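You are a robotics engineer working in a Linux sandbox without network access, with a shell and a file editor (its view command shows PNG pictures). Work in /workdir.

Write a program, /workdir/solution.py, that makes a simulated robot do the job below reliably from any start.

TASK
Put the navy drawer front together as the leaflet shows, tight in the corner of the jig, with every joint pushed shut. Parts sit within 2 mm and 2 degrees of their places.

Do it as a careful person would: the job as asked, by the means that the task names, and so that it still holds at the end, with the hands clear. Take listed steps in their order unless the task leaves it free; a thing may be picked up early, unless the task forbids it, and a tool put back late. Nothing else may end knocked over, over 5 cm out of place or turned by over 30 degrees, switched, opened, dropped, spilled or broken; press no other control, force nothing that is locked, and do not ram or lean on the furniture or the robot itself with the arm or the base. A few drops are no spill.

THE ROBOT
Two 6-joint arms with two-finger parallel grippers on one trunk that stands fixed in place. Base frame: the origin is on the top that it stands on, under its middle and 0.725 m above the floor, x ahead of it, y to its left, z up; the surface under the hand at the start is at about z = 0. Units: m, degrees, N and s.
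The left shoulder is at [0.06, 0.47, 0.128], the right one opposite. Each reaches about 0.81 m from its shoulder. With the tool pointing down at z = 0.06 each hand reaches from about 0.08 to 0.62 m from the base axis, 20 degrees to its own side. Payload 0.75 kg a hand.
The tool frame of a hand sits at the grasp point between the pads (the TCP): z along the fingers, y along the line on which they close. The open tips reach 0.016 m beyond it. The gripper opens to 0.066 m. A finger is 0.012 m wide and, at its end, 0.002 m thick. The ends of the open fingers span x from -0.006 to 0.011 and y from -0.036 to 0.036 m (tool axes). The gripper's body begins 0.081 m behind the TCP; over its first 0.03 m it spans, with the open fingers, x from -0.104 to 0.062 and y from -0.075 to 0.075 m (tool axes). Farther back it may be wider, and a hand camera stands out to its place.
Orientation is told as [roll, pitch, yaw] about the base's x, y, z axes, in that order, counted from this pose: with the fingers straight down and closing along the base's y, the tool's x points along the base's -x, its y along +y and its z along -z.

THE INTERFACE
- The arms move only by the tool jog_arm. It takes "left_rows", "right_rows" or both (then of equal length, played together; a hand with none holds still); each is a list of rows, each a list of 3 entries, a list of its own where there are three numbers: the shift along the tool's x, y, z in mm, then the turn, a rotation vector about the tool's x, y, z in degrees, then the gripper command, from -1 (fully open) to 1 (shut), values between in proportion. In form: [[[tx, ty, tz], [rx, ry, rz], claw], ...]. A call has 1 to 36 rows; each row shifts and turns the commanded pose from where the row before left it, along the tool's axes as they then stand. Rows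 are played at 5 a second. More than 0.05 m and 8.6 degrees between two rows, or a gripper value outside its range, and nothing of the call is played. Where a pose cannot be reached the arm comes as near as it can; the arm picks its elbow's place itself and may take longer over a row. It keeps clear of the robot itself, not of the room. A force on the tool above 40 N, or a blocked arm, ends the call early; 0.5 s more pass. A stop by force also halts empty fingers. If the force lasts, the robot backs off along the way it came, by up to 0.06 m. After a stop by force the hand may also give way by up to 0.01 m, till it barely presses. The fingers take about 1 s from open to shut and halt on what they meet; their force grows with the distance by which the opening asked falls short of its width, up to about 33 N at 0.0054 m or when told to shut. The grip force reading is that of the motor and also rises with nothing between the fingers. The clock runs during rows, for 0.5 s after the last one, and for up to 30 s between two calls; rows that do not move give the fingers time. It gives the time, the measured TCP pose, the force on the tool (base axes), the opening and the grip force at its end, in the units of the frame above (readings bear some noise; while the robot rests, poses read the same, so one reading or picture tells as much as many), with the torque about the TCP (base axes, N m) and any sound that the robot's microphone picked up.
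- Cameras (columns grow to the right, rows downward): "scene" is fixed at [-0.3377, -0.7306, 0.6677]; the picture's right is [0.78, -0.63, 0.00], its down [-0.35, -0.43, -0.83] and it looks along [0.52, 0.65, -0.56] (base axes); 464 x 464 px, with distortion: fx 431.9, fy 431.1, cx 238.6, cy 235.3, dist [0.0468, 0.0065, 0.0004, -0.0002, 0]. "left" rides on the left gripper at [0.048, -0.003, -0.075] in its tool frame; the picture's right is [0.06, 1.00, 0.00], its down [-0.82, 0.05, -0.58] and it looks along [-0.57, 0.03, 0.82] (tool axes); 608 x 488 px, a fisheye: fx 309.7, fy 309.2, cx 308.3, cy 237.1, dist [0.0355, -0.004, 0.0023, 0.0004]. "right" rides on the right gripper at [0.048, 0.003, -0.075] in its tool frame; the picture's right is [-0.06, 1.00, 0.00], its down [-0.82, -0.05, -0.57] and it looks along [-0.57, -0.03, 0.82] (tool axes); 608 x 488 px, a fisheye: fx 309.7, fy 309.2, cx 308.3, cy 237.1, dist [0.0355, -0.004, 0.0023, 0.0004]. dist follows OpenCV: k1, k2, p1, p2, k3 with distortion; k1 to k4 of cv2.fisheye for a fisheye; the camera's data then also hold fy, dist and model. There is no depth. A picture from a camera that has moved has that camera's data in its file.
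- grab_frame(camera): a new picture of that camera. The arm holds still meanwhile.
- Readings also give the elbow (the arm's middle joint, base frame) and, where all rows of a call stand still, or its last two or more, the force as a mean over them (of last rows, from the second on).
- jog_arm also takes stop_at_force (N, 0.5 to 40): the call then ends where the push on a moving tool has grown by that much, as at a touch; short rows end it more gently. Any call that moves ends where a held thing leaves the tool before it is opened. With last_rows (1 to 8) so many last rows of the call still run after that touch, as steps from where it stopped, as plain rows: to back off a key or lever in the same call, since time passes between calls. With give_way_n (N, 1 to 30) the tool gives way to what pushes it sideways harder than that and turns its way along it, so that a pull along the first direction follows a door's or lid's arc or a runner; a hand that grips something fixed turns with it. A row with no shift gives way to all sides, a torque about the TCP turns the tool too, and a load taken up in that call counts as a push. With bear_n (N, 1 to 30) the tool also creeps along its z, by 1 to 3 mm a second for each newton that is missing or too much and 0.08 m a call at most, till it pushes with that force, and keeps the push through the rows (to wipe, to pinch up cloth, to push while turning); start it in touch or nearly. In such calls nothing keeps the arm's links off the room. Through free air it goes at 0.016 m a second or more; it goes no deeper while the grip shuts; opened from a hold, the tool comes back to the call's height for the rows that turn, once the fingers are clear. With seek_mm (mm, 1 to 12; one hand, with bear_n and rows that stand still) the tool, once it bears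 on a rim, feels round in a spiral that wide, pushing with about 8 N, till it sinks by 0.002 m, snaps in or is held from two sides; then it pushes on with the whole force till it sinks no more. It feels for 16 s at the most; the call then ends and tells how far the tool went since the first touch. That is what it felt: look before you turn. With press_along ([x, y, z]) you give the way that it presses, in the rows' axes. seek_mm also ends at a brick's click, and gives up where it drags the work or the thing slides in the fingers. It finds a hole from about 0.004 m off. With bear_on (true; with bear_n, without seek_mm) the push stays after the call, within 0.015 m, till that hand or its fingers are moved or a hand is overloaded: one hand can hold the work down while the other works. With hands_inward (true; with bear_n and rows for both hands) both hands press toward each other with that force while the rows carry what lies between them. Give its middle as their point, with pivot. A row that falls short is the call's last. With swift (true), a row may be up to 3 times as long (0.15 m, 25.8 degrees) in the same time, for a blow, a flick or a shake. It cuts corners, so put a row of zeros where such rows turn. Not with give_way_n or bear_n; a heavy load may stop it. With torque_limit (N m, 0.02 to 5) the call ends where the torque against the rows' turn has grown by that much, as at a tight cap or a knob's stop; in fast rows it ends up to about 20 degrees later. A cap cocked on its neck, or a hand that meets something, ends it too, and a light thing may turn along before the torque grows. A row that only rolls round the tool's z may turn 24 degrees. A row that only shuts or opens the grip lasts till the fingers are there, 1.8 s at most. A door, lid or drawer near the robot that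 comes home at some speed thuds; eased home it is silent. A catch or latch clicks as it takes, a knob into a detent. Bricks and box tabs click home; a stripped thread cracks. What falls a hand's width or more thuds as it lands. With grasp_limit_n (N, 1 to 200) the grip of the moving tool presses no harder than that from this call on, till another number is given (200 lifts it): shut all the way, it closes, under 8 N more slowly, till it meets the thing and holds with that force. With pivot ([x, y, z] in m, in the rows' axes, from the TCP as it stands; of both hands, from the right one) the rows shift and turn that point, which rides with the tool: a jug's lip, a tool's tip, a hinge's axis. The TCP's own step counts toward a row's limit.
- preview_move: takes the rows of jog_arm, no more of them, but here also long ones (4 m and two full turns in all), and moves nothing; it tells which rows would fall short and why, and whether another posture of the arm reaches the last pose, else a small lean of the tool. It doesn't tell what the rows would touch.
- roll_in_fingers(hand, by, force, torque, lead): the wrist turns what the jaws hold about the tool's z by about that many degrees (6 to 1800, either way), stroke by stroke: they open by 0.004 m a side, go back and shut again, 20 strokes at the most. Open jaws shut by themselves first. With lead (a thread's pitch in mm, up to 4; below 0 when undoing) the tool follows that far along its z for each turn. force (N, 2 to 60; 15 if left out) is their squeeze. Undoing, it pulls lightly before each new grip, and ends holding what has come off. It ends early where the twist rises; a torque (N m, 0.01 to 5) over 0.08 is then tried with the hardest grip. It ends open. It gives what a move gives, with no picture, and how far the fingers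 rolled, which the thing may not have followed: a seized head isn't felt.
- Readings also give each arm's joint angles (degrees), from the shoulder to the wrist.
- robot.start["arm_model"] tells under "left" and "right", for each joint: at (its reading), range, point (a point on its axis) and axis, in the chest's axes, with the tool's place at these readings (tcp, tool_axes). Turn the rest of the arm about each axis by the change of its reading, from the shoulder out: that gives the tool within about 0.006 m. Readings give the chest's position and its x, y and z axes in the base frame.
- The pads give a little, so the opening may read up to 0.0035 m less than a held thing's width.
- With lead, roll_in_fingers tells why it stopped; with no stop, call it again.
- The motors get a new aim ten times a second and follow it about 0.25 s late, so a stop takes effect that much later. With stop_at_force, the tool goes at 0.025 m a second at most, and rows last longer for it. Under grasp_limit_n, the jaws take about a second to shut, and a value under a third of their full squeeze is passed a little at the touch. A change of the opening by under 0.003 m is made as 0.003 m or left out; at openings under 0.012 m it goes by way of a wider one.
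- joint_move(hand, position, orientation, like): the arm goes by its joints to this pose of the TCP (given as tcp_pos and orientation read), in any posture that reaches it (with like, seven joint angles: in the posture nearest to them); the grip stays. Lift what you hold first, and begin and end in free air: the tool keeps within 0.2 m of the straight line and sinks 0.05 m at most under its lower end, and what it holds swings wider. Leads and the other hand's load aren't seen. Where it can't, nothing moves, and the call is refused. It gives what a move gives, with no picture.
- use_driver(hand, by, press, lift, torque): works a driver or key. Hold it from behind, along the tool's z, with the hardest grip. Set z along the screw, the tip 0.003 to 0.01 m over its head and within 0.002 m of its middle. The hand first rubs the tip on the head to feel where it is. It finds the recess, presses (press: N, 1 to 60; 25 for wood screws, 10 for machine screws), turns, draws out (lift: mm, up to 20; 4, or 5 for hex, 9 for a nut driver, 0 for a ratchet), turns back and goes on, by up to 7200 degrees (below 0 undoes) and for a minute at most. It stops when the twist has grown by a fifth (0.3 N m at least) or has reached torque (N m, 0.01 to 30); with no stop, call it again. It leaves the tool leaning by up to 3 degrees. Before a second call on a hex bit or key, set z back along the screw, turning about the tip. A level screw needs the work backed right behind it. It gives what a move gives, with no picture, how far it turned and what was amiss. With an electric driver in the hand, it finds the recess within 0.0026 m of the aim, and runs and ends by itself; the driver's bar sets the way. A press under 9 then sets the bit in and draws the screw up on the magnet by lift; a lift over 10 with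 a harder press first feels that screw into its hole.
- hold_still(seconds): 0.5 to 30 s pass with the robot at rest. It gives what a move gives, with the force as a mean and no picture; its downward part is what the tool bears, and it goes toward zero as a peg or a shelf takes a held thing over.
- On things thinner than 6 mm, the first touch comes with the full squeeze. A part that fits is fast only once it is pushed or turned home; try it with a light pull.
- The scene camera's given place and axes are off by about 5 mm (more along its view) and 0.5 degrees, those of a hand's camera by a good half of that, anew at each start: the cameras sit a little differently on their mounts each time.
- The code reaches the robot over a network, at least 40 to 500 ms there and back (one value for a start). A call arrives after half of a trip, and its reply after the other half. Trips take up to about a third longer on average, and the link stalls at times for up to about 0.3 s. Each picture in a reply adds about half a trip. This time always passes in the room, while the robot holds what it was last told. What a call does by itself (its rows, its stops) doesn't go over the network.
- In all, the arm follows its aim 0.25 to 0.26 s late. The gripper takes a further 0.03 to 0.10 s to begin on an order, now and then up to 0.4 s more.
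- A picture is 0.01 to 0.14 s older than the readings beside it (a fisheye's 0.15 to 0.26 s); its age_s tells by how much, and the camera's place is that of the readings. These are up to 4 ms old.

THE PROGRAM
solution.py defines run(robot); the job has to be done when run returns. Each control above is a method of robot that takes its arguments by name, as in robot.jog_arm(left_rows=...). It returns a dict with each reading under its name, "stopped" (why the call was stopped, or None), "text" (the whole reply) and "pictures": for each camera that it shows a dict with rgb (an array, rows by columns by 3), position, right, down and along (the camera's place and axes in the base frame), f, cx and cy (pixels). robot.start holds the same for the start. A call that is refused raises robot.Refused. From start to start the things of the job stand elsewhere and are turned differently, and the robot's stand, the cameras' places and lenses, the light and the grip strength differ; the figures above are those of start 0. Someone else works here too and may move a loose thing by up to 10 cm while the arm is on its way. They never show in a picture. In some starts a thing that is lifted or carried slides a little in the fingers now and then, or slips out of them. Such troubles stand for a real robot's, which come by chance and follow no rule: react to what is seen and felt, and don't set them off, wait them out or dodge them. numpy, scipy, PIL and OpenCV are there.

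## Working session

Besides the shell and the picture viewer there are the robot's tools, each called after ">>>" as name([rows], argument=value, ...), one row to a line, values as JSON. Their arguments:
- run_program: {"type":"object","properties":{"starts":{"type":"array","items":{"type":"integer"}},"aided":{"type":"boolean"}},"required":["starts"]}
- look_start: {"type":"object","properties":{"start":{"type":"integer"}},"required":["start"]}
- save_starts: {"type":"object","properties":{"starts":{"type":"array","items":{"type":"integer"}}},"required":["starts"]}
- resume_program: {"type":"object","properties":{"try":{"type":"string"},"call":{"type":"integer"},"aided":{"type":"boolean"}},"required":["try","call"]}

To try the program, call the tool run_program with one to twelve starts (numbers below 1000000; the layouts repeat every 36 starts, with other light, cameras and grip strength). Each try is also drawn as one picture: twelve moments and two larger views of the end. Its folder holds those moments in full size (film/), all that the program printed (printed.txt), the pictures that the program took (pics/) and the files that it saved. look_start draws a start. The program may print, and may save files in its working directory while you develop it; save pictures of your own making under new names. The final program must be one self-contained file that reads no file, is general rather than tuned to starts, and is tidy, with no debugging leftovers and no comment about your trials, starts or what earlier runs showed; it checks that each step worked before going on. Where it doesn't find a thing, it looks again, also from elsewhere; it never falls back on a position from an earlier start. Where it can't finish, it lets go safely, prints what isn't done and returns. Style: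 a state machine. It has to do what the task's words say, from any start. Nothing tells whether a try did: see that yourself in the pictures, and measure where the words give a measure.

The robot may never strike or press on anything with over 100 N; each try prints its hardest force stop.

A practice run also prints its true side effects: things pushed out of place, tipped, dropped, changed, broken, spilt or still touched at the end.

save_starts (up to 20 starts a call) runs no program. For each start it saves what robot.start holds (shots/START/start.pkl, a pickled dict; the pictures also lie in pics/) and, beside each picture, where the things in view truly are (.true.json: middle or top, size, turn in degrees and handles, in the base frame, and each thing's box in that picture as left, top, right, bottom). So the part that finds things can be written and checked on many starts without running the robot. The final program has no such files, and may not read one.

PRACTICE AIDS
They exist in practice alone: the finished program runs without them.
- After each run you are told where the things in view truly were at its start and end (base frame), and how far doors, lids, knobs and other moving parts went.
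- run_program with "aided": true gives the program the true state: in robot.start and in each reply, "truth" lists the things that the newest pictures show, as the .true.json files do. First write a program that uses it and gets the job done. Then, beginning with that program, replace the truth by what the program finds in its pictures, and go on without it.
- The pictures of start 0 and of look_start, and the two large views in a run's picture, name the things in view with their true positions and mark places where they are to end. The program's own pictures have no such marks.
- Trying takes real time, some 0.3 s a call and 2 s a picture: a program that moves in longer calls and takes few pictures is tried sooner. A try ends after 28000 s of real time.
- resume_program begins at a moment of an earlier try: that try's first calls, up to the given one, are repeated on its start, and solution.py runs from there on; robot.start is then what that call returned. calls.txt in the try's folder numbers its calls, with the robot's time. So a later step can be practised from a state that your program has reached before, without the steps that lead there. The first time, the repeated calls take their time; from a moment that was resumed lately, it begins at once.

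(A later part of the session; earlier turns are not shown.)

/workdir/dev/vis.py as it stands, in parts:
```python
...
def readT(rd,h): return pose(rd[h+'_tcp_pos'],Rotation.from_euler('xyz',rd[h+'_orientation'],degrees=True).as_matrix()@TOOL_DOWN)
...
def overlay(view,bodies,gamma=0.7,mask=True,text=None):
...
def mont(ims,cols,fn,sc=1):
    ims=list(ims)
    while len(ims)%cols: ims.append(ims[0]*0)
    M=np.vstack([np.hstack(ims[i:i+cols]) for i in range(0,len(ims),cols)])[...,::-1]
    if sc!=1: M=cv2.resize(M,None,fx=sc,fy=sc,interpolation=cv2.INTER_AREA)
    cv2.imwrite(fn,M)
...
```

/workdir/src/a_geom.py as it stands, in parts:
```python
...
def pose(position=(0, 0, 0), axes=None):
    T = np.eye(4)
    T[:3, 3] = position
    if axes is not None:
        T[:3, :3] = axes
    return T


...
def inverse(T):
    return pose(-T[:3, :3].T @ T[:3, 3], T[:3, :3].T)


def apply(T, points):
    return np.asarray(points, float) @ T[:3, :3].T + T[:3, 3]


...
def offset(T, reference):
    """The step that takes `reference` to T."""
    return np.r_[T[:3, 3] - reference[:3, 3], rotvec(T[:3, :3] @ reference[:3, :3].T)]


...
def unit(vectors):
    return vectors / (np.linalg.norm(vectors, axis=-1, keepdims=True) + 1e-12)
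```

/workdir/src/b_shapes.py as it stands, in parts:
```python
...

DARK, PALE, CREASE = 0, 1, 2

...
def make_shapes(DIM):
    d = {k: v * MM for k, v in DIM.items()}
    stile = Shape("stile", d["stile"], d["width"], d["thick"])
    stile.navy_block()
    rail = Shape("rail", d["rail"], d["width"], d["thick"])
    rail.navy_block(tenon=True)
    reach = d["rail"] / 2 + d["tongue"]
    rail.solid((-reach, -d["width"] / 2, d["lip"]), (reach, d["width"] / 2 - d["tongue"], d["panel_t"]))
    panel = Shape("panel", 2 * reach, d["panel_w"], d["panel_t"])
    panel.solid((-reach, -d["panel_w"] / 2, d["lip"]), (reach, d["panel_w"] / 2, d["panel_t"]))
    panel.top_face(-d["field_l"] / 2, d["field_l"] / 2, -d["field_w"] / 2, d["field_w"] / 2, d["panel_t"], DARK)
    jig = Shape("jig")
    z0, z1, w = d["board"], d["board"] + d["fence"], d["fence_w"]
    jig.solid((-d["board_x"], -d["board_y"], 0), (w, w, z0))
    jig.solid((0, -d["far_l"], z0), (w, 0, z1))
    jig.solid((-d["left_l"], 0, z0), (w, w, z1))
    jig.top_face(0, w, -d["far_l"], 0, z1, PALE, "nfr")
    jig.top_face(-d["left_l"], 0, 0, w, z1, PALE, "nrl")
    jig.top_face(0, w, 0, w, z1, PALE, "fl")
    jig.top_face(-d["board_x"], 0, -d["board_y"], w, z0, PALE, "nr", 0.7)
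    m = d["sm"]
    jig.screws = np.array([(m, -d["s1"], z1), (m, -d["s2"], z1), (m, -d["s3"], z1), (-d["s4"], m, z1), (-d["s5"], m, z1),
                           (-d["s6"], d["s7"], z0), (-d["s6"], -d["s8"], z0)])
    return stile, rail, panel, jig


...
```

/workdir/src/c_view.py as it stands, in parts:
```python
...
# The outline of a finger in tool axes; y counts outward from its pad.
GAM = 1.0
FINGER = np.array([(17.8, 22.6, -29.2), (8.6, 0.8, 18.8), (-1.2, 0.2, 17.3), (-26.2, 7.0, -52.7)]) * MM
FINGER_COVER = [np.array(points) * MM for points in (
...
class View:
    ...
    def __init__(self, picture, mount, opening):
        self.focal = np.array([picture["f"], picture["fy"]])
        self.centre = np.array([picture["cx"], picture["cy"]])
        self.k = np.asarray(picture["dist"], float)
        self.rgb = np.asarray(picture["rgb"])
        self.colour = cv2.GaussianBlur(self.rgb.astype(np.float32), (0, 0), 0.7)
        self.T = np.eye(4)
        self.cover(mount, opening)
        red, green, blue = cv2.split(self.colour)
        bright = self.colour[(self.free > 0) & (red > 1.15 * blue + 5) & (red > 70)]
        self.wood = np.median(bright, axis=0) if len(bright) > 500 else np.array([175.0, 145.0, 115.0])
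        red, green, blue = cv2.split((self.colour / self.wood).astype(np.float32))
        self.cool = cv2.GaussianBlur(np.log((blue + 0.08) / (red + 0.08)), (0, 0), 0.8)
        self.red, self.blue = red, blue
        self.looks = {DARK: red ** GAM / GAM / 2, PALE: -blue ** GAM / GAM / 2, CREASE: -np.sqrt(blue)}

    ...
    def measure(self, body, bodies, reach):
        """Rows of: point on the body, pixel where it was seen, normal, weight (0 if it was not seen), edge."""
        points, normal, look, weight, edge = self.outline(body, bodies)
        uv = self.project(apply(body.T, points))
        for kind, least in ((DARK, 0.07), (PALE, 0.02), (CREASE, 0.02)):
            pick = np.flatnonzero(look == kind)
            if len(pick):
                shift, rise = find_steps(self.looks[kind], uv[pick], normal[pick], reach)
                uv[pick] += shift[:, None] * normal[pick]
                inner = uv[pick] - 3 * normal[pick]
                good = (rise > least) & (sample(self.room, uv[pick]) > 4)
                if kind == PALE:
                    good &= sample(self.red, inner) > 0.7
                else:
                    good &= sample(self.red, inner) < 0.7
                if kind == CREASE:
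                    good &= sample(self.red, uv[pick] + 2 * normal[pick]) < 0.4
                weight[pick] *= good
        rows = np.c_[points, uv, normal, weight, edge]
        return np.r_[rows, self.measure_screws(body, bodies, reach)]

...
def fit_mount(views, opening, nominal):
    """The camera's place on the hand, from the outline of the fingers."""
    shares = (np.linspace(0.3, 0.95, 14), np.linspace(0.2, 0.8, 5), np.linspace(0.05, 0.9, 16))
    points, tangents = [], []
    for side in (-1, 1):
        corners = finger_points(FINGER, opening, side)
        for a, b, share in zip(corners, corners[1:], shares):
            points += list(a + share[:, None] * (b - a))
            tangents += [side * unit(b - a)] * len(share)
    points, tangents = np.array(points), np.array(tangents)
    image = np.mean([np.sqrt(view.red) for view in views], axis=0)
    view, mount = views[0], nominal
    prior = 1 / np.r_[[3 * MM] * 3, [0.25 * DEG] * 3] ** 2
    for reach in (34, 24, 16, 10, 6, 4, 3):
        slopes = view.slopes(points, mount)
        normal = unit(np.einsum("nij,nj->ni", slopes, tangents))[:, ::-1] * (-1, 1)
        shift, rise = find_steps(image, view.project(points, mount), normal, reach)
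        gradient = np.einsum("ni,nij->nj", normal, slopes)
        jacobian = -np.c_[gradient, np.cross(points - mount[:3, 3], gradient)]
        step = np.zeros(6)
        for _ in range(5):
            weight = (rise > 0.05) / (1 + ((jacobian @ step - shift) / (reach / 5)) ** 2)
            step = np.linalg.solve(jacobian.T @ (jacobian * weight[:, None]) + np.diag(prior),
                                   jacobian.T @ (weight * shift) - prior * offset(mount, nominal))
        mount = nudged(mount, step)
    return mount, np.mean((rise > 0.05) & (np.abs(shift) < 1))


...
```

```bash
cd /workdir; python3 - <<'E'
s=open('src/b_shapes.py').read()
i=s.index('DIM = ');j=s.index('DARK, PALE')
s=s[:i]+'''DIM = dict(width=49.3, thick=19.0, stile=140.0, rail=202.0, tongue=8.5, lip=6.4, panel_w=59.0, panel_t=12.7,
           field_l=207.4, field_w=48.8, board=12.0, fence=11.0, fence_w=25.5, far_l=340.0, left_l=150.0,
           board_x=175.0, board_y=345.0, s1=20.0, s2=170.0, s3=320.0, s4=30.0, s5=130.0, s6=165.0, s7=15.0, s8=330.0, sm=13.0, head=0.7)

'''+s[j:]
s=s.replace('(-d["s6"], -d["s8"], z0)])','(-d["s6"], -d["s8"], z0)]) + d["head"] * EZ')
open('src/b_shapes.py','w').write(s)
s=open('src/c_view.py').read()
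s=s.replace("{DARK: red ** GAM / GAM / 2, PALE: -blue ** GAM / GAM / 2, CREASE: -np.sqrt(blue)}","{DARK: red, PALE: -blue, CREASE: -blue}").replace("GAM = 1.0\n","").replace("((DARK, 0.07), (PALE, 0.02), (CREASE, 0.02))","((DARK, 0.06), (PALE, 0.04), (CREASE, 0.025))")
s=s.replace("image = np.mean([np.sqrt(view.red) for view in views], axis=0)","image = np.mean([np.minimum(view.red, 0.9) for view in views], axis=0)")
open('src/c_view.py','w').write(s)
E
export OMP_NUM_THREADS=1; python3 dev/ba.py 1 | grep -v '^j0'
cat > dev/t7.py <<'E'
exec(open('dev/vis.py').read())
from scipy.optimize import least_squares
IDX=[0,1,3,4,5,6]
def chain(m,q):
    T=np.eye(4);P=[];A=[]
    for i,qi in zip(IDX,q):
        a=unit(np.array(m['axis'][i]));p=np.array(m['point'][i])+[0,0,.128]
        P.append(apply(T,p));A.append(T[:3,:3]@a)
        R=rot(a*(qi-m['at'][i]*DEG));T=T@pose(p-R@p,R)
    return T@pose(np.array(m['tcp'])+[0,0,.128],Rotation.from_matrix(np.array(m['tool_axes']).T).as_matrix()),np.array(P),np.array(A)
B=pickle.load(open('dev/ba1.0.pkl','rb'))
for s,am,JT,V in B[:1]+B[3:4]:
    for h in('left','right'):
        print(s,h)
        for v in V:
            if v['h']!=h: continue
            q=np.array(v['rd'][h+'_joint angles'])[IDX]*DEG
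            T,P,A=chain(am[h],q);Tr=v['T0']@inverse(v['mount']);Tt=v['T']@inverse(v['mount'])
            J=np.c_[np.cross(A,Tr[:3,3]-P),A].T
            e=offset(Tt,Tr)
            print(np.round(q/DEG),'fk',np.round(np.abs(offset(T,Tr))[:3].max()*1000,1),'e',np.round(e*np.r_[[1000]*3,[57.3]*3],1),'dq',np.round(np.linalg.solve(J,e)/DEG,1),'sd',np.round(np.sqrt(np.diag(v['C'])[[0,3]])*[1000,57],1),round(v['sc'],2))
E
python3 dev/t7.py
```

```text
3 {'width': 49.1, 'thick': 18.7, 'rail': 202.1, 'panel_t': 12.5, 'field_l': 207.2, 'field_w': 48.5, 'board': 11.3, 'fence': 11.2, 'fence_w': 26.1, 'far_l': 340.0, 'left_l': 150.0, 'board_x': 174.8, 'board_y': 345.0, 's1': 20.2, 's2': 170.1, 's3': 320.1, 's4': 30.2, 's5': 130.0, 's6': 164.9, 's7': 14.8, 's8': 330.0, 'sm': 12.9, 'head': 1.4}
1 [410.02 239.98] 0.02496284179742498 [0.98 0.99 0.99 1.   0.86 0.96 0.97 0.91 0.87 0.93 1.   0.99 0.98 0.92 1.   0.99 0.99 0.95 0.95 0.93 0.93 1.   0.91 0.9  0.88 0.85 1.   0.99 0.99 1.   0.91 0.92]
2 [409.82 189.83] -0.03952654819687849 [0.93 0.93 0.98 0.94 0.87 0.95 0.97 0.64 0.37 0.63 0.66 0.87 0.86 0.81 0.79 0.97 0.97 0.99 0.98 0.86 0.85 1.   0.82 0.78 0.86 0.99 1.   1.   0.97 0.99 0.98 0.98]
6 [409.98 139.86] -0.019774844710696814 [0.92 0.99 0.93 0.99 0.88 0.97 0.89 0.67 0.09 0.67 0.98 0.96 0.81 0.83 0.99 0.95 0.96 0.95 0.94 0.88 0.9  0.99 0.87 0.84 0.91 0.49 0.8  0.85 0.9  0.94 0.87 0.93]
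8 [409.91 140.49] -0.039822201477755725 [0.92 0.99 0.99 1.   0.94 0.95 0.75 0.67 0.72 0.68 0.89 0.87 0.96 0.94 0.94 0.99 0.99 0.99 0.95 0.81 0.79 0.99 0.82 0.86 0.83 0.95 0.99 0.99 0.95 0.96 0.85 0.92]
9 [409.64 139.95] 0.0322318578907624 [1.   0.99 0.99 1.   0.9  0.97 0.96 0.81 0.88 0.82 0.88 0.92 0.86 0.99 1.   1.   1.   1.   0.99 0.9  0.99 0.99 0.83 0.8  0.9  0.96 0.97 1.   0.95 0.99 0.84 0.93]
20 [409.55 140.09] 0.03999986634233445 [0.95 0.98 0.98 0.94 0.88 0.91 0.98 0.87 0.81 0.92 0.99 0.89 0.92 0.72 0.82 0.96 1.   0.96 0.92 0.87 0.94 0.86 0.91 0.94 0.94 0.97 0.56 0.98 1.   0.98 0.95 0.97]
1 left
[ 51.  11.  67.   0. 103.  51.] fk 0.3 e [ 5.1  0.9 -1.1  1.7 -0.2  1.7] dq [-0.1  1.4 -1.7 -1.2  1.5  1.4] sd [2.  0.1] 0.98
[46.  8. 91. 10. 92. 46.] fk 0.2 e [ 5.   1.9  4.   2.  -0.9  0.9] dq [ 0.2  0.7 -1.8 -1.8  1.7  1.7] sd [1.5 0.1] 0.99
[ 52.   6. 108.   0.  66.  51.] fk 0.4 e [2.1 2.1 5.  1.6 0.7 1.4] dq [-0.2  0.6 -1.8 -0.5  2.9  1.4] sd [1.2 0.2] 0.99
[ 53.   5. 110.   0.  66.  98.] fk 0.6 e [ 3.3  1.8  1.1  1.7 -0.3  0.4] dq [ 0.1  0.7 -1.2 -1.4  1.6  1.1] sd [1.1 0.1] 1.0
[ 58.  16.  93.   0.  71. 148.] fk 0.9 e [ 2.5  2.5  0.4  1.7 -0.2  0.7] dq [ 0.   0.7 -1.1 -1.1  1.8  1.1] sd [1.1 0.1] 0.86
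[ 48.   0. 115.   0.  65. 138.] fk 1.8 e [ 4.6 -3.   1.   1.7  0.2  1. ] dq [ 0.3  1.7 -2.3 -1.1  2.   1.8] sd [1.3 0.1] 0.96
[ 48.  -0. 116.  -0.  65.   4.] fk 0.8 e [ 4.1  2.   0.5  1.3 -0.1  1.5] dq [-0.2  0.7 -1.  -1.   1.2  1.8] sd [1.  0.1] 0.97
[ 48.  -0. 116.   0.  64. -42.] fk 1.0 e [ 2.7  1.9 -0.1  1.4 -0.2  1.8] dq [ 0.1  0.6 -0.7 -1.2  1.   2.5] sd [1.  0.1] 0.91
[ 48.   3. 119.   0.  57. -42.] fk 1.3 e [ 3.1  0.9  1.8  1.3 -0.3  0.9] dq [ 0.1  0.5 -1.  -1.3  1.3  1.8] sd [0.8 0.1] 0.87
[ 48.  -2. 114.   0.  68. -42.] fk 1.2 e [ 3.6  1.3 -4.6  1.2 -0.4  1.1] dq [ 0.   1.  -0.2 -1.2 -0.1  1.6] sd [1.1 0.1] 0.93
[  46.    0.  111.    0.   69. -124.] fk 1.7 e [4.  2.  1.8 0.8 0.2 2. ] dq [-0.5  0.6 -1.1 -0.4  1.2  1.7] sd [3.6 0.3] 1.0
[ 20.  -4. 109.   1.  76.  -1.] fk 0.8 e [ 1.1  0.4 -0.6  1.2  0.5  0.3] dq [ 0.5  0.7 -0.7 -1.   0.8  1. ] sd [1.5 0.2] 0.99
[ 20.  -4. 124.   1.  60.  -1.] fk 0.5 e [2.5 1.5 3.4 1.2 0.6 0.9] dq [ 0.2  0.6 -1.4 -1.1  1.8  1.6] sd [0.7 0.2] 0.98
[ -7. -22. 126.   1.  76. -37.] fk 0.8 e [ 3.8 -3.5 -3.   0.9  1.   1.3] dq [ 1.8  1.4 -0.5 -1.  -0.1  3.4] sd [2.4 0.4] 0.92
[-11. -20. 140.   1.  60. -42.] fk 0.7 e [1.1 0.3 4.7 0.8 0.9 1. ] dq [ 0.9  0.2 -1.2 -1.2  1.7  2.5] sd [2.5 0.4] 1.0
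1 right
[ 64.  23.  47.   0. 110.  64.] fk 0.1 e [ 0.7 -2.1 -0.7 -0.  -0.4  0.1] dq [-0.  -0.7  1.2 -0.4 -0.7 -0.3] sd [2.  0.1] 0.99
[ 61.  36.  47.  13. 104.  64.] fk 0.5 e [ 1.7 -0.6  1.7 -0.1 -1.1  0. ] dq [ 0.2 -0.3 -0.  -1.  -0.1 -0. ] sd [1.1 0.1] 0.99
[66. 41. 50.  0. 88. 65.] fk 0.7 e [-0.8 -0.8  3.   0.   0.1  0.1] dq [-0.  -0.3 -0.1  0.1  0.4 -0.1] sd [0.9 0.1] 0.95
[ 66.  42.  52.  -0.  87. 111.] fk 1.0 e [ 1.7 -0.4 -0.2  0.  -0.6  0.5] dq [ 0.  -0.1  0.3 -0.5 -0.4 -0.5] sd [1.  0.1] 0.95
[ 69.  45.  45.  -0.  90. 159.] fk 0.4 e [ 0.8 -1.3 -0.9 -0.2 -0.4  1. ] dq [ 0.  -0.3  0.7 -0.4 -0.4 -1. ] sd [0.8 0.1] 0.93
[ 64.  34.  66.  -0.  81. 154.] fk 0.4 e [ 0.4  2.8  0.  -0.2 -0.4  0.1] dq [ 0.3  0.6 -1.  -0.4  0.5  0.2] sd [0.7 0.1] 0.93
[64. 33. 67.  0. 81. 19.] fk 0.5 e [ 0.9  1.2 -0.8 -0.  -0.4 -0.6] dq [ 0.1  0.3 -0.3 -0.3 -0.1  0.7] sd [1.1 0.1] 1.0
[ 64.  33.  67.  -0.  81. -26.] fk 0.5 e [-0.2  1.6 -0.7  0.1 -0.3 -0.2] dq [ 0.2  0.1 -0.1 -0.2 -0.3  0.4] sd [1.  0.1] 0.91
[ 64.  34.  71.  -0.  74. -26.] fk 1.0 e [-0.4  1.2  2.2 -0.  -0.2  0.3] dq [ 0.2  0.  -0.5 -0.2  0.4 -0. ] sd [1.  0.1] 0.9
[ 64.  33.  65.  -0.  84. -26.] fk 0.6 e [-0.4  1.6 -3.4  0.1 -0.3  0.3] dq [ 0.2  0.2  0.4 -0.3 -0.8  0. ] sd [1.1 0.1] 0.88
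[  62.   34.   60.   -0.   86. -107.] fk 0.3 e [ 3.1 -0.4 -0.6 -0.1  1.  -1.2] dq [-0.7  0.8 -1.3  0.9  1.   0.5] sd [2.3 0.2] 0.85
[ 11.   0. 104.   1.  77. -36.] fk 0.6 e [ 0.8  4.6  0.5 -0.  -0.2  0.4] dq [ 0.7  0.2 -0.3 -0.1 -0.   0.3] sd [1.5 0.3] 1.0
[  8.   1. 118.   1.  61. -39.] fk 1.0 e [ 2.2  2.7  4.1  0.  -0.   0.4] dq [ 0.4  0.  -0.9 -0.   0.9  0.1] sd [0.8 0.2] 1.0
[43. 15. 84.  0. 82. 42.] fk 0.8 e [ 0.5 -3.  -1.5  0.1 -0.6  1.1] dq [-0.2 -0.7  1.2 -0.3 -1.1 -1.2] sd [1.7 0.1] 0.99
[46. 15. 98.  0. 66. 45.] fk 0.6 e [ 2.3  0.5  2.7  0.1 -0.4  0.2] dq [-0.1 -0.1 -0.5 -0.3  0.2 -0.2] sd [1.3 0.2] 1.0
[ 42.  -6. 111.   0.  75.  36.] fk 1.0 e [ 3.8  5.6 -2.8  0.1 -0.7  0.1] dq [ 0.5  0.9 -0.5 -0.4 -1.1  0.5] sd [1.3 0.2] 0.91
[ 45.  -5. 126.   1.  59.  39.] fk 0.7 e [ 1.8  0.7  0.6  0.1 -0.4  0.3] dq [-0.   0.1 -0.2 -0.3 -0.2 -0.1] sd [0.9 0.2] 0.92
8 left
[ 52.  24.  47.   0. 110.  52.] fk 0.3 e [-1.5 -5.1 -5.8 -0.6 -1.  -2.4] dq [ 0.7 -0.7  2.4 -0.5 -2.7 -1.8] sd [1.8 0.1] 0.92
[47. 19. 76. 11. 96. 48.] fk 1.0 e [ 1.2 -4.4  7.3 -0.9 -2.3 -2.5] dq [ 0.9 -0.5 -1.  -1.3 -0.4 -1.6] sd [1.6 0.1] 0.99
[52. 15. 95.  1. 70. 52.] fk 0.6 e [-0.7 -3.3  6.3 -0.4 -0.2 -2.2] dq [ 0.3 -0.3 -0.8  0.1  0.7 -1.9] sd [0.9 0.2] 0.99
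[53. 14. 97.  0. 69. 98.] fk 0.9 e [-0.2 -4.1  1.2 -0.6 -0.9 -3. ] dq [ 0.6 -0.1 -0.  -0.4 -0.8 -2.2] sd [0.6 0.1] 1.0
[ 58.  26.  77.   0.  77. 148.] fk 0.7 e [-0.4 -1.4  1.2 -0.7 -0.8 -3.3] dq [ 0.3 -0.6  0.7 -0.3 -1.2 -3. ] sd [0.8 0.1] 0.94
[ 49.  10. 103.   0.  68. 139.] fk 1.0 e [  1.1 -10.2   1.7  -0.6  -0.9  -2.7] dq [ 1.   0.7 -1.3 -0.4 -0.4 -1.5] sd [0.8 0.1] 0.95
[ 49.  10. 103.   0.  68.   4.] fk 0.6 e [-0.6 -3.9  1.4 -0.4 -1.2 -1.4] dq [ 0.8 -0.3  0.2 -0.7 -0.9 -0.3] sd [1.2 0.2] 0.75
[ 49.  10. 103.   0.  68. -41.] fk 0.9 e [-0.8 -6.4  1.8 -0.4 -1.5 -1.8] dq [ 1.2 -0.1 -0.2 -0.9 -0.9 -0.3] sd [1.4 0.1] 0.67
[ 49.  12. 106.   0.  61. -41.] fk 1.0 e [ 2.  -4.5  1.2 -0.8 -0.9 -2.7] dq [ 0.3 -0.  -0.2 -0.1 -1.  -2.3] sd [2.  0.1] 0.72
[ 49.   8. 102.   0.  71. -41.] fk 1.2 e [-0.5 -6.1 -1.6 -0.4 -1.5 -2.7] dq [ 1.1  0.1  0.2 -0.9 -1.6 -1.2] sd [1.3 0.1] 0.68
[  47.   10.   99.    0.   72. -123.] fk 1.6 e [ 1.8 -3.2  1.7 -0.7 -0.4 -1.5] dq [ 0.   0.1 -0.4  0.2 -0.4 -1.5] sd [1.4 0.2] 0.89
[ 54. -14. 118.   0.  75.  67.] fk 0.9 e [ 1.5 -4.9  1.7 -0.5 -1.  -3.3] dq [ 0.7  0.2 -0.5 -0.5 -0.7 -2.4] sd [1.6 0.4] 0.87
[ 60. -10. 130.  -0.  59.  74.] fk 0.8 e [-0.5 -4.   7.7 -1.1 -1.2 -2.7] dq [ 0.8 -1.2 -0.4 -0.5  0.1 -1.6] sd [1.  0.3] 0.96
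[ 11.  -3. 108.   1.  76.   3.] fk 0.8 e [-5.1 -3.3 -1.3  0.2 -0.8 -1.9] dq [ 0.9 -1.2  1.6 -0.3 -1.2 -0.9] sd [2.2 0.2] 0.94
[ 11.  -3. 122.   1.  60.   3.] fk 0.8 e [ 1.6 -0.9  6.6  0.3 -1.3 -2.3] dq [ 0.5 -1.1 -0.2 -0.6  0.1 -1.5] sd [1.5 0.5] 0.94
8 right
[ 60.  23.  48.  -0. 110.  59.] fk 0.3 e [-1.9  1.3  0.2  0.1 -2.1 -3.3] dq [ 1.  -1.1  1.7 -1.8 -1.7  3.7] sd [1.9 0.1] 0.99
[ 56.  37.  45.  12. 107.  59.] fk 0.4 e [-1.1  3.8  2.7 -0.9 -2.9 -3.1] dq [ 1.2 -0.6  0.1 -2.4 -1.1  3.9] sd [1.4 0.1] 0.99
[60. 36. 63.  0. 83. 60.] fk 0.7 e [-1.8  4.1  5.3  0.2 -1.4 -2.7] dq [ 0.8 -0.3 -0.6 -1.  -0.   3.7] sd [1.1 0.2] 0.99
[ 61.  35.  65.  -0.  81. 106.] fk 0.4 e [-1.   5.6  0.1  0.2 -2.2 -2.3] dq [ 1.1  0.  -0.  -1.8 -1.2  3.7] sd [1.3 0.2] 0.95
[ 64.  45.  45.  -0.  90. 154.] fk 0.9 e [-0.9  5.1  0.3  0.1 -1.8 -2.4] dq [ 0.9  0.4 -0.7 -1.5 -0.5  3.3] sd [1.2 0.1] 0.81
[ 58.  29.  75.  -0.  77. 149.] fk 0.2 e [-0.8  8.8  1.1  0.1 -2.  -2.4] dq [ 1.3  0.6 -1.2 -1.6 -0.5  4.1] sd [1.  0.1] 0.79
[58. 28. 76. -0. 77. 14.] fk 0.8 e [-1.4  5.8 -0.   0.3 -2.2 -3.1] dq [ 1.2 -0.1  0.1 -1.7 -1.4  4.7] sd [1.3 0.2] 0.99
[ 58.  28.  76.  -0.  77. -31.] fk 0.8 e [-1.7  6.5 -0.   0.2 -2.1 -2.8] dq [ 1.2  0.1 -0.2 -1.6 -1.1  4.4] sd [0.9 0.1] 0.82
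[ 58.  29.  79.  -0.  71. -31.] fk 0.9 e [-2.1  6.4  1.8  0.2 -1.9 -2.3] dq [ 1.2 -0.  -0.3 -1.6 -0.8  4. ] sd [0.8 0.1] 0.86
[ 58.  28.  74.  -0.  80. -31.] fk 0.5 e [-2.1  6.8 -4.8  0.2 -2.2 -2.4] dq [ 1.3  0.2  0.5 -1.6 -2.1  4. ] sd [0.8 0.1] 0.83
[  57.   29.   70.   -1.   82. -113.] fk 0.7 e [ 1.4  8.   1.2 -0.3 -0.8 -2.8] dq [ 0.7  1.5 -2.7 -0.8  1.   3.6] sd [1.2 0.3] 0.95
[ -8. -17. 121.   0.  76. -46.] fk 0.3 e [ 0.8  1.3  1.4 -1.5 -1.3 -2. ] dq [ 1.3 -1.   0.6 -1.3 -1.1  3.5] sd [1.5 0.3] 1.0
[-13. -15. 135.   1.  59. -50.] fk 0.9 e [ 0.2 -1.4  5.4 -1.4 -1.1 -2. ] dq [ 0.6 -1.5  0.2 -1.3 -0.2  3.3] sd [1.7 0.4] 0.99
[32.  4. 99.  0. 78. 32.] fk 0.4 e [-0.5 -1.6 -0.  -0.6 -1.9 -1.9] dq [ 0.7 -1.1  1.4 -1.6 -1.6  2.9] sd [1.7 0.2] 0.95
[ 34.   4. 113.   0.  62.  34.] fk 0.9 e [ 1.1  2.9  4.8 -0.4 -1.9 -2. ] dq [ 1.1 -0.8  0.  -1.6 -0.6  3.9] sd [1.3 0.2] 0.96
[ 22.  -4. 110.   0.  75.  18.] fk 0.3 e [ 1.   4.9 -1.5 -0.9 -2.1 -2.4] dq [ 1.7 -0.5  0.8 -1.6 -2.   4.5] sd [1.6 0.2] 0.85
[ 23.  -4. 125.   0.  59.  19.] fk 0.8 e [ 2.9  1.6  4.8 -0.7 -1.7 -2.1] dq [ 1.  -0.7 -0.2 -1.6 -0.4  3.8] sd [0.7 0.1] 0.92
```

```bash
cd /workdir; python3 - <<'E'
s=open('src/b_shapes.py').read()
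s=s.replace("width=49.3","width=49.1").replace("field_l=207.4, field_w=48.8, board=12.0, fence=11.0, fence_w=25.5","field_l=207.2, field_w=48.5, board=11.6, fence=11.1, fence_w=26.0").replace("head=0.7","head=1.4").replace("panel_t=12.7","panel_t=12.6").replace("thick=19.0","thick=18.9")
open('src/b_shapes.py','w').write(s)
E
cat > dev/t8.py <<'E'
exec(open('dev/t7.py').read().split("B=pickle")[0])
import re
B=pickle.load(open('dev/ba1.0.pkl','rb'))
rows=[]
for s,am,JT,V in B:
    G={}
    last={}
    for l in open(f'runs/006_start{s}/printed.txt'):
        m=re.match(r"(\w+) (\(.*\)) t (\S+) .* J (\[.*?\])",l)
        if not m: continue
        _,p,o=eval(m[2],{'array':np.array,'np':np});q=np.array(eval(m[4]))[IDX]*DEG
        G[(m[1],float(m[3]))]=(pose(p,Rotation.from_euler('xyz',o,degrees=True).as_matrix()@TOOL_DOWN),last.get(m[1],q));last[m[1]]=q
    for v in V:
        h=v['h'];rd=v['rd'];q=np.array(rd[h+'_joint angles'])[IDX]*DEG
        T,P,A=chain(am[h],q);Tr=readT(rd,h);J=np.c_[np.cross(A,Tr[:3,3]-P),A].T
        Tc,qp=G[(h,rd['t'])]
        lag=np.linalg.solve(J,offset(Tc,Tr));tau=J.T@np.r_[rd[h+'_force'],rd[h+'_ft_torque']]
        grav=np.cross(Tr[:3,3]-0.1*Tr[:3,2]-P,-EZ);grav=(grav*A).sum(1)
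        e=offset(v['T']@inverse(v['mount']),v['T0']@inverse(v['mount']))
        rows.append(dict(s=s,h=h,q=q,mv=q-qp,lag=lag,tau=tau,grav=grav,J=J,e=e,sc=v['sc'],C=v['C'],arm=v['T'][:3,3]-Tr[:3,3]))
for j in range(6):
    out=[]
    for key in sorted(set((r['s'],r['h']) for r in rows)):
        R=[r for r in rows if (r['s'],r['h'])==key and abs(r['mv'][j])>1*DEG]
        if len(R)<2: continue
        out.append(np.median([r['lag'][j]*np.sign(r['mv'][j]) for r in R])/DEG)
    lag=np.array([r['lag'][j] for r in rows]);tau=np.array([r['tau'][j] for r in rows])
    print(j,'lag',np.array(out),'kp',-(lag@tau)/(lag@lag),np.corrcoef(lag,tau)[0,1])
for r in rows[16:32]: print('mv',np.round(r['mv']/DEG,1),'lag',r['lag']/DEG,'tau',r['tau'])
keys=sorted(set((r['s'],r['h']) for r in rows))
for name,feat in (('none',lambda r:[]),('dir',lambda r:[np.clip(r['mv']/(0.7*DEG),-1,1)]),('lag',lambda r:[r['lag']/DEG]),('lag+grav',lambda r:[r['lag']/DEG,r['grav']*np.r_[0,1,1,1,1,0]]),('all',lambda r:[r['lag']/DEG,np.clip(r['mv']/(0.7*DEG),-1,1),r['grav']*np.r_[0,1,1,1,1,0]])):
    A=[];b=[];W=np.r_[[1000/1.5]*3,[57.3/.25]*3]
    for r in rows:
        if r['sc']<0.8: continue
        X=np.zeros((6,6*len(keys)));k=keys.index((r['s'],r['h']));X[:,6*k:6*k+6]=r['J']
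        A.append(W[:,None]*np.hstack([r['J']*f for f in feat(r)]+[X])*DEG);b.append(W*r['e'])
    A=np.vstack(A);b=np.concatenate(b);x=np.linalg.solve(A.T@A+1e-2*np.eye(A.shape[1]),A.T@b);res=(A@x-b).reshape(-1,6)/W*np.r_[[1000]*3,[57.3]*3]
    print(name,'rms',res.std(0),x[:-6*len(keys)].reshape(-1,6).tolist() and np.round(x[:-6*len(keys)].reshape(-1,6),2).tolist(),'offset sd',x[-6*len(keys):].reshape(-1,6).std(0),'mean',x[-6*len(keys):].reshape(-1,6).mean(0))
E
python3 dev/t8.py
```

```text
0 lag [0.27 0.25 0.26 0.19 0.25 0.28 0.23 0.22 0.26 0.25 0.3  0.26] kp 17.44791476617764 -0.3547250927426244
1 lag [0.51 0.47 0.4  0.46 0.42 0.57 0.63 0.33 0.69 0.53 0.53 0.62] kp 13.667923566112439 -0.21102839475832985
2 lag [0.36 0.46 0.35 0.47 0.33 0.65 0.56 0.36 0.14 0.4  0.31 0.5 ] kp 82.66704185413799 -0.6217951072443862
3 lag [ 0.33  0.25  0.35 -0.01  0.24  0.3   0.37  0.35  0.38 -0.2   0.2   0.11] kp -0.7564107535161168 0.04808385552265594
4 lag [0.08 0.21 0.08 0.28 0.1  0.22 0.13 0.17 0.03 0.23 0.03 0.23] kp -13.333518533842055 0.08258221627438715
5 lag [0.54 0.4  0.41 0.34 0.42 0.42 0.29 0.48 0.43 0.46 0.54 0.62] kp 5.729335307801254 -0.7306939142337979
mv [-3.1 12.5 -0.2 13.2 -5.1 -0.4] lag [-0.29 -0.09  0.41  0.21 -0.53 -0.4 ] tau [ 0.56  0.73  2.38 -0.06  2.08  0.06]
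mv [  4.3   5.5   3.4 -12.9 -16.6   1.5] lag [ 0.21  0.15  0.72 -0.3  -0.46  0.41] tau [ 0.14 -0.74 -0.29  0.05  0.12 -0.1 ]
mv [ 0.8  0.1  1.5 -0.5 -0.6 46. ] lag [ 0.35 -1.    1.14  0.1  -0.71  0.45] tau [-0.26 -0.34 -1.68 -0.13 -1.49 -0.1 ]
mv [ 2.1  3.2 -6.7  0.   3.2 47.2] lag [ 0.31 -0.33  0.83  0.11 -0.78  0.22] tau [-0.47  1.1   2.44 -0.21  1.97 -0.07]
mv [ -4.7 -11.   21.3   0.   -9.8  -4.3] lag [ 0.12 -1.29  0.67  0.07 -0.23 -0.39] tau [-0.03  0.24 -1.91  0.04 -1.77  0.09]
mv [   0.    -0.3    0.5    0.2    0.2 -135. ] lag [ 0.13 -0.99  0.23 -0.09 -0.37 -0.35] tau [ 0.07  1.15  0.23 -0.02 -0.34  0.01]
mv [  0.    0.   -0.1  -0.3   0.1 -44.8] lag [ 0.11 -0.91  0.22  0.2  -0.43 -0.43] tau [0.03 0.64 0.5  0.04 0.08 0.04]
mv [ 0.1  0.7  4.1  0.  -6.5 -0.3] lag [ 0.08  0.4   0.46  0.15 -0.24 -0.26] tau [ 0.24 -0.33 -0.05  0.1   0.15  0.04]
mv [-0.1 -1.3 -6.   0.   9.2  0. ] lag [ 0.12 -0.97 -0.7   0.12  0.28 -0.2 ] tau [ 0.01  1.46  0.57 -0.03 -0.31  0.03]
mv [ -1.6   1.1  -4.4   0.1   2.2 -81.5] lag [-0.33  0.12  0.02  0.09 -0.43 -0.64] tau [0.31 0.34 2.1  0.19 1.69 0.08]
mv [-50.8 -33.5  48.1   0.9 -14.7  -7.5] lag [ 0.31 -0.77 -0.02 -0.83  0.2   0.51] tau [-0.11  0.07 -1.48 -0.07 -1.07  0.05]
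mv [ -2.9   0.2  14.7   0.2 -15.9  -3.4] lag [ 0.14  0.32  0.1  -1.09 -0.03  0.87] tau [ 0.06 -0.58 -0.73  0.06 -0.16  0.06]
mv [ 34.2  13.8 -34.4  -0.5  21.   81.5] lag [ 0.43  0.63 -0.91 -0.5   0.19  0.7 ] tau [-0.42  0.19  1.82 -0.32  1.25 -0.07]
mv [  2.9   0.5  14.2   0.  -15.3   3. ] lag [ 0.43  0.47  0.46 -0.54 -0.29  0.63] tau [ 0.15 -0.63 -0.47  0.04 -0.   -0.06]
mv [ -3.4 -21.1  13.1   0.    8.6  -9. ] lag [ 0.08 -0.46  0.24 -0.52  0.21 -0.09] tau [ 0.36  0.08 -1.84  0.2  -1.32  0.04]
mv [  3.    0.8  14.6   0.1 -16.1   2.7] lag [ 0.52  0.72  0.2  -0.51 -0.19  0.68] tau [-0.02 -0.37 -0.35 -0.06  0.05 -0.08]
none rms [1.7  2.43 2.38 0.29 0.39 0.38] [] offset sd [1.1  0.72 0.89 2.7  1.37 2.28] mean [ 0.38  0.07 -0.37 -0.9   0.14  0.24]
dir rms [1.73 2.34 2.17 0.29 0.38 0.34] [[-0.1, -0.1, -0.17, -0.09, -0.14, -0.24]] offset sd [1.11 0.72 0.89 2.7  1.37 2.27] mean [ 0.38  0.04 -0.28 -0.9   0.09  0.24]
lag rms [1.67 2.29 2.12 0.3  0.38 0.35] [[-0.15, -0.17, -0.24, -0.31, -0.44, -0.36]] offset sd [1.1  0.72 0.89 2.68 1.37 2.28] mean [ 0.39  0.03 -0.36 -0.92  0.14  0.26]
lag+grav rms [1.64 2.29 2.14 0.3  0.35 0.35] [[-0.18, -0.16, -0.22, -0.26, -0.43, -0.36], [0.0, 0.35, 1.4, 17.42, 20.3, 0.0]] offset sd [1.1  0.72 0.89 2.69 1.37 2.28] mean [ 0.39 -0.13 -0.75 -0.89  0.17  0.25]
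all rms [1.64 2.21 2.11 0.29 0.35 0.34] [[0.13, -0.15, -0.19, -0.19, -0.32, -0.07], [-0.14, -0.02, -0.09, 0.0, -0.14, -0.21], [0.0, 0.3, 2.48, 20.23, 24.79, 0.0]] offset sd [1.11 0.72 0.89 2.69 1.37 2.28] mean [ 0.39 -0.12 -1.02 -0.88  0.15  0.24]
```

```bash
cd /workdir; ls -la . src dev runs | head -120
```

```text
.:
total 48
drwxr-xr-x  9 agent agent 4096 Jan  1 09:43 .
drwxr-xr-x 22 root  root  4096 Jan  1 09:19 ..
drwxr-xr-x  2 agent agent 4096 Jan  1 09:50 dev
-rw-r--r--  1 agent agent  953 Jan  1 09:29 mont.py
drwxr-xr-x  2 agent agent 4096 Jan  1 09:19 pics
drwxr-xr-x 11 agent agent 4096 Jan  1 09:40 runs
drwxr-xr-x 38 agent agent 4096 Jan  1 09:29 shots
-rw-r--r--  1 agent agent 3234 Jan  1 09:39 solution.py
drwxr-xr-x  2 agent agent 4096 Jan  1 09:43 src
drwxr-xr-x  3 agent agent 4096 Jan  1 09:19 start0
drwxr-xr-x  2 agent agent 4096 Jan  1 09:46 v

dev:
total 2064
drwxr-xr-x 2 agent agent   4096 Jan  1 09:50 .
drwxr-xr-x 9 agent agent   4096 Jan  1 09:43 ..
-rw-r--r-- 1 agent agent 508065 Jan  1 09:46 ba.pkl
-rw-r--r-- 1 agent agent   4018 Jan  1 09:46 ba.py
-rw-r--r-- 1 agent agent 508065 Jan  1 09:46 ba0.pkl
-rw-r--r-- 1 agent agent 508065 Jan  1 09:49 ba1.0.pkl
-rw-r--r-- 1 agent agent 508065 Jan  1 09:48 ba1.8.pkl
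-rw-r--r-- 1 agent agent   2746 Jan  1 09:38 geo.py
-rw-r--r-- 1 agent agent   1571 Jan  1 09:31 lib0.py
-rw-r--r-- 1 agent agent    624 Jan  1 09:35 mg.py
-rw-r--r-- 1 agent agent    614 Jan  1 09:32 mm.py
-rw-r--r-- 1 agent agent    980 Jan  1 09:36 t1.py
-rw-r--r-- 1 agent agent    485 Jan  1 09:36 t2.py
-rw-r--r-- 1 agent agent    709 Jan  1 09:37 t3.py
-rw-r--r-- 1 agent agent   1654 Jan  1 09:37 t4.py
-rw-r--r-- 1 agent agent   3233 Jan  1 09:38 t5.py
-rw-r--r-- 1 agent agent    934 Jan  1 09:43 t6.py
-rw-r--r-- 1 agent agent   1132 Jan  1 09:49 t7.py
-rw-r--r-- 1 agent agent   2604 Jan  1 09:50 t8.py
-rw-r--r-- 1 agent agent   1675 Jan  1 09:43 vis.py

runs:
total 44
drwxr-xr-x 11 agent agent 4096 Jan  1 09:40 .
drwxr-xr-x  9 agent agent 4096 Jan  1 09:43 ..
drwxr-xr-x  3 agent agent 4096 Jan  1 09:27 002_start1
drwxr-xr-x  4 agent agent 4096 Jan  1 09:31 004_start1
drwxr-xr-x  4 agent agent 4096 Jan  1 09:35 005_start1
drwxr-xr-x  4 agent agent 4096 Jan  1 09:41 006_start1
drwxr-xr-x  4 agent agent 4096 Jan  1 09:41 006_start2
drwxr-xr-x  4 agent agent 4096 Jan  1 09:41 006_start20
drwxr-xr-x  4 agent agent 4096 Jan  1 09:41 006_start6
drwxr-xr-x  4 agent agent 4096 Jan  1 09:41 006_start8
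drwxr-xr-x  4 agent agent 4096 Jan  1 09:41 006_start9

src:
total 36
drwxr-xr-x 2 agent agent  4096 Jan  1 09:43 .
drwxr-xr-x 9 agent agent  4096 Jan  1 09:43 ..
-rw-r--r-- 1 agent agent  1692 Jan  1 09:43 a_geom.py
-rw-r--r-- 1 agent agent  4327 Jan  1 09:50 b_shapes.py
-rw-r--r-- 1 agent agent 15646 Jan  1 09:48 c_view.py
```

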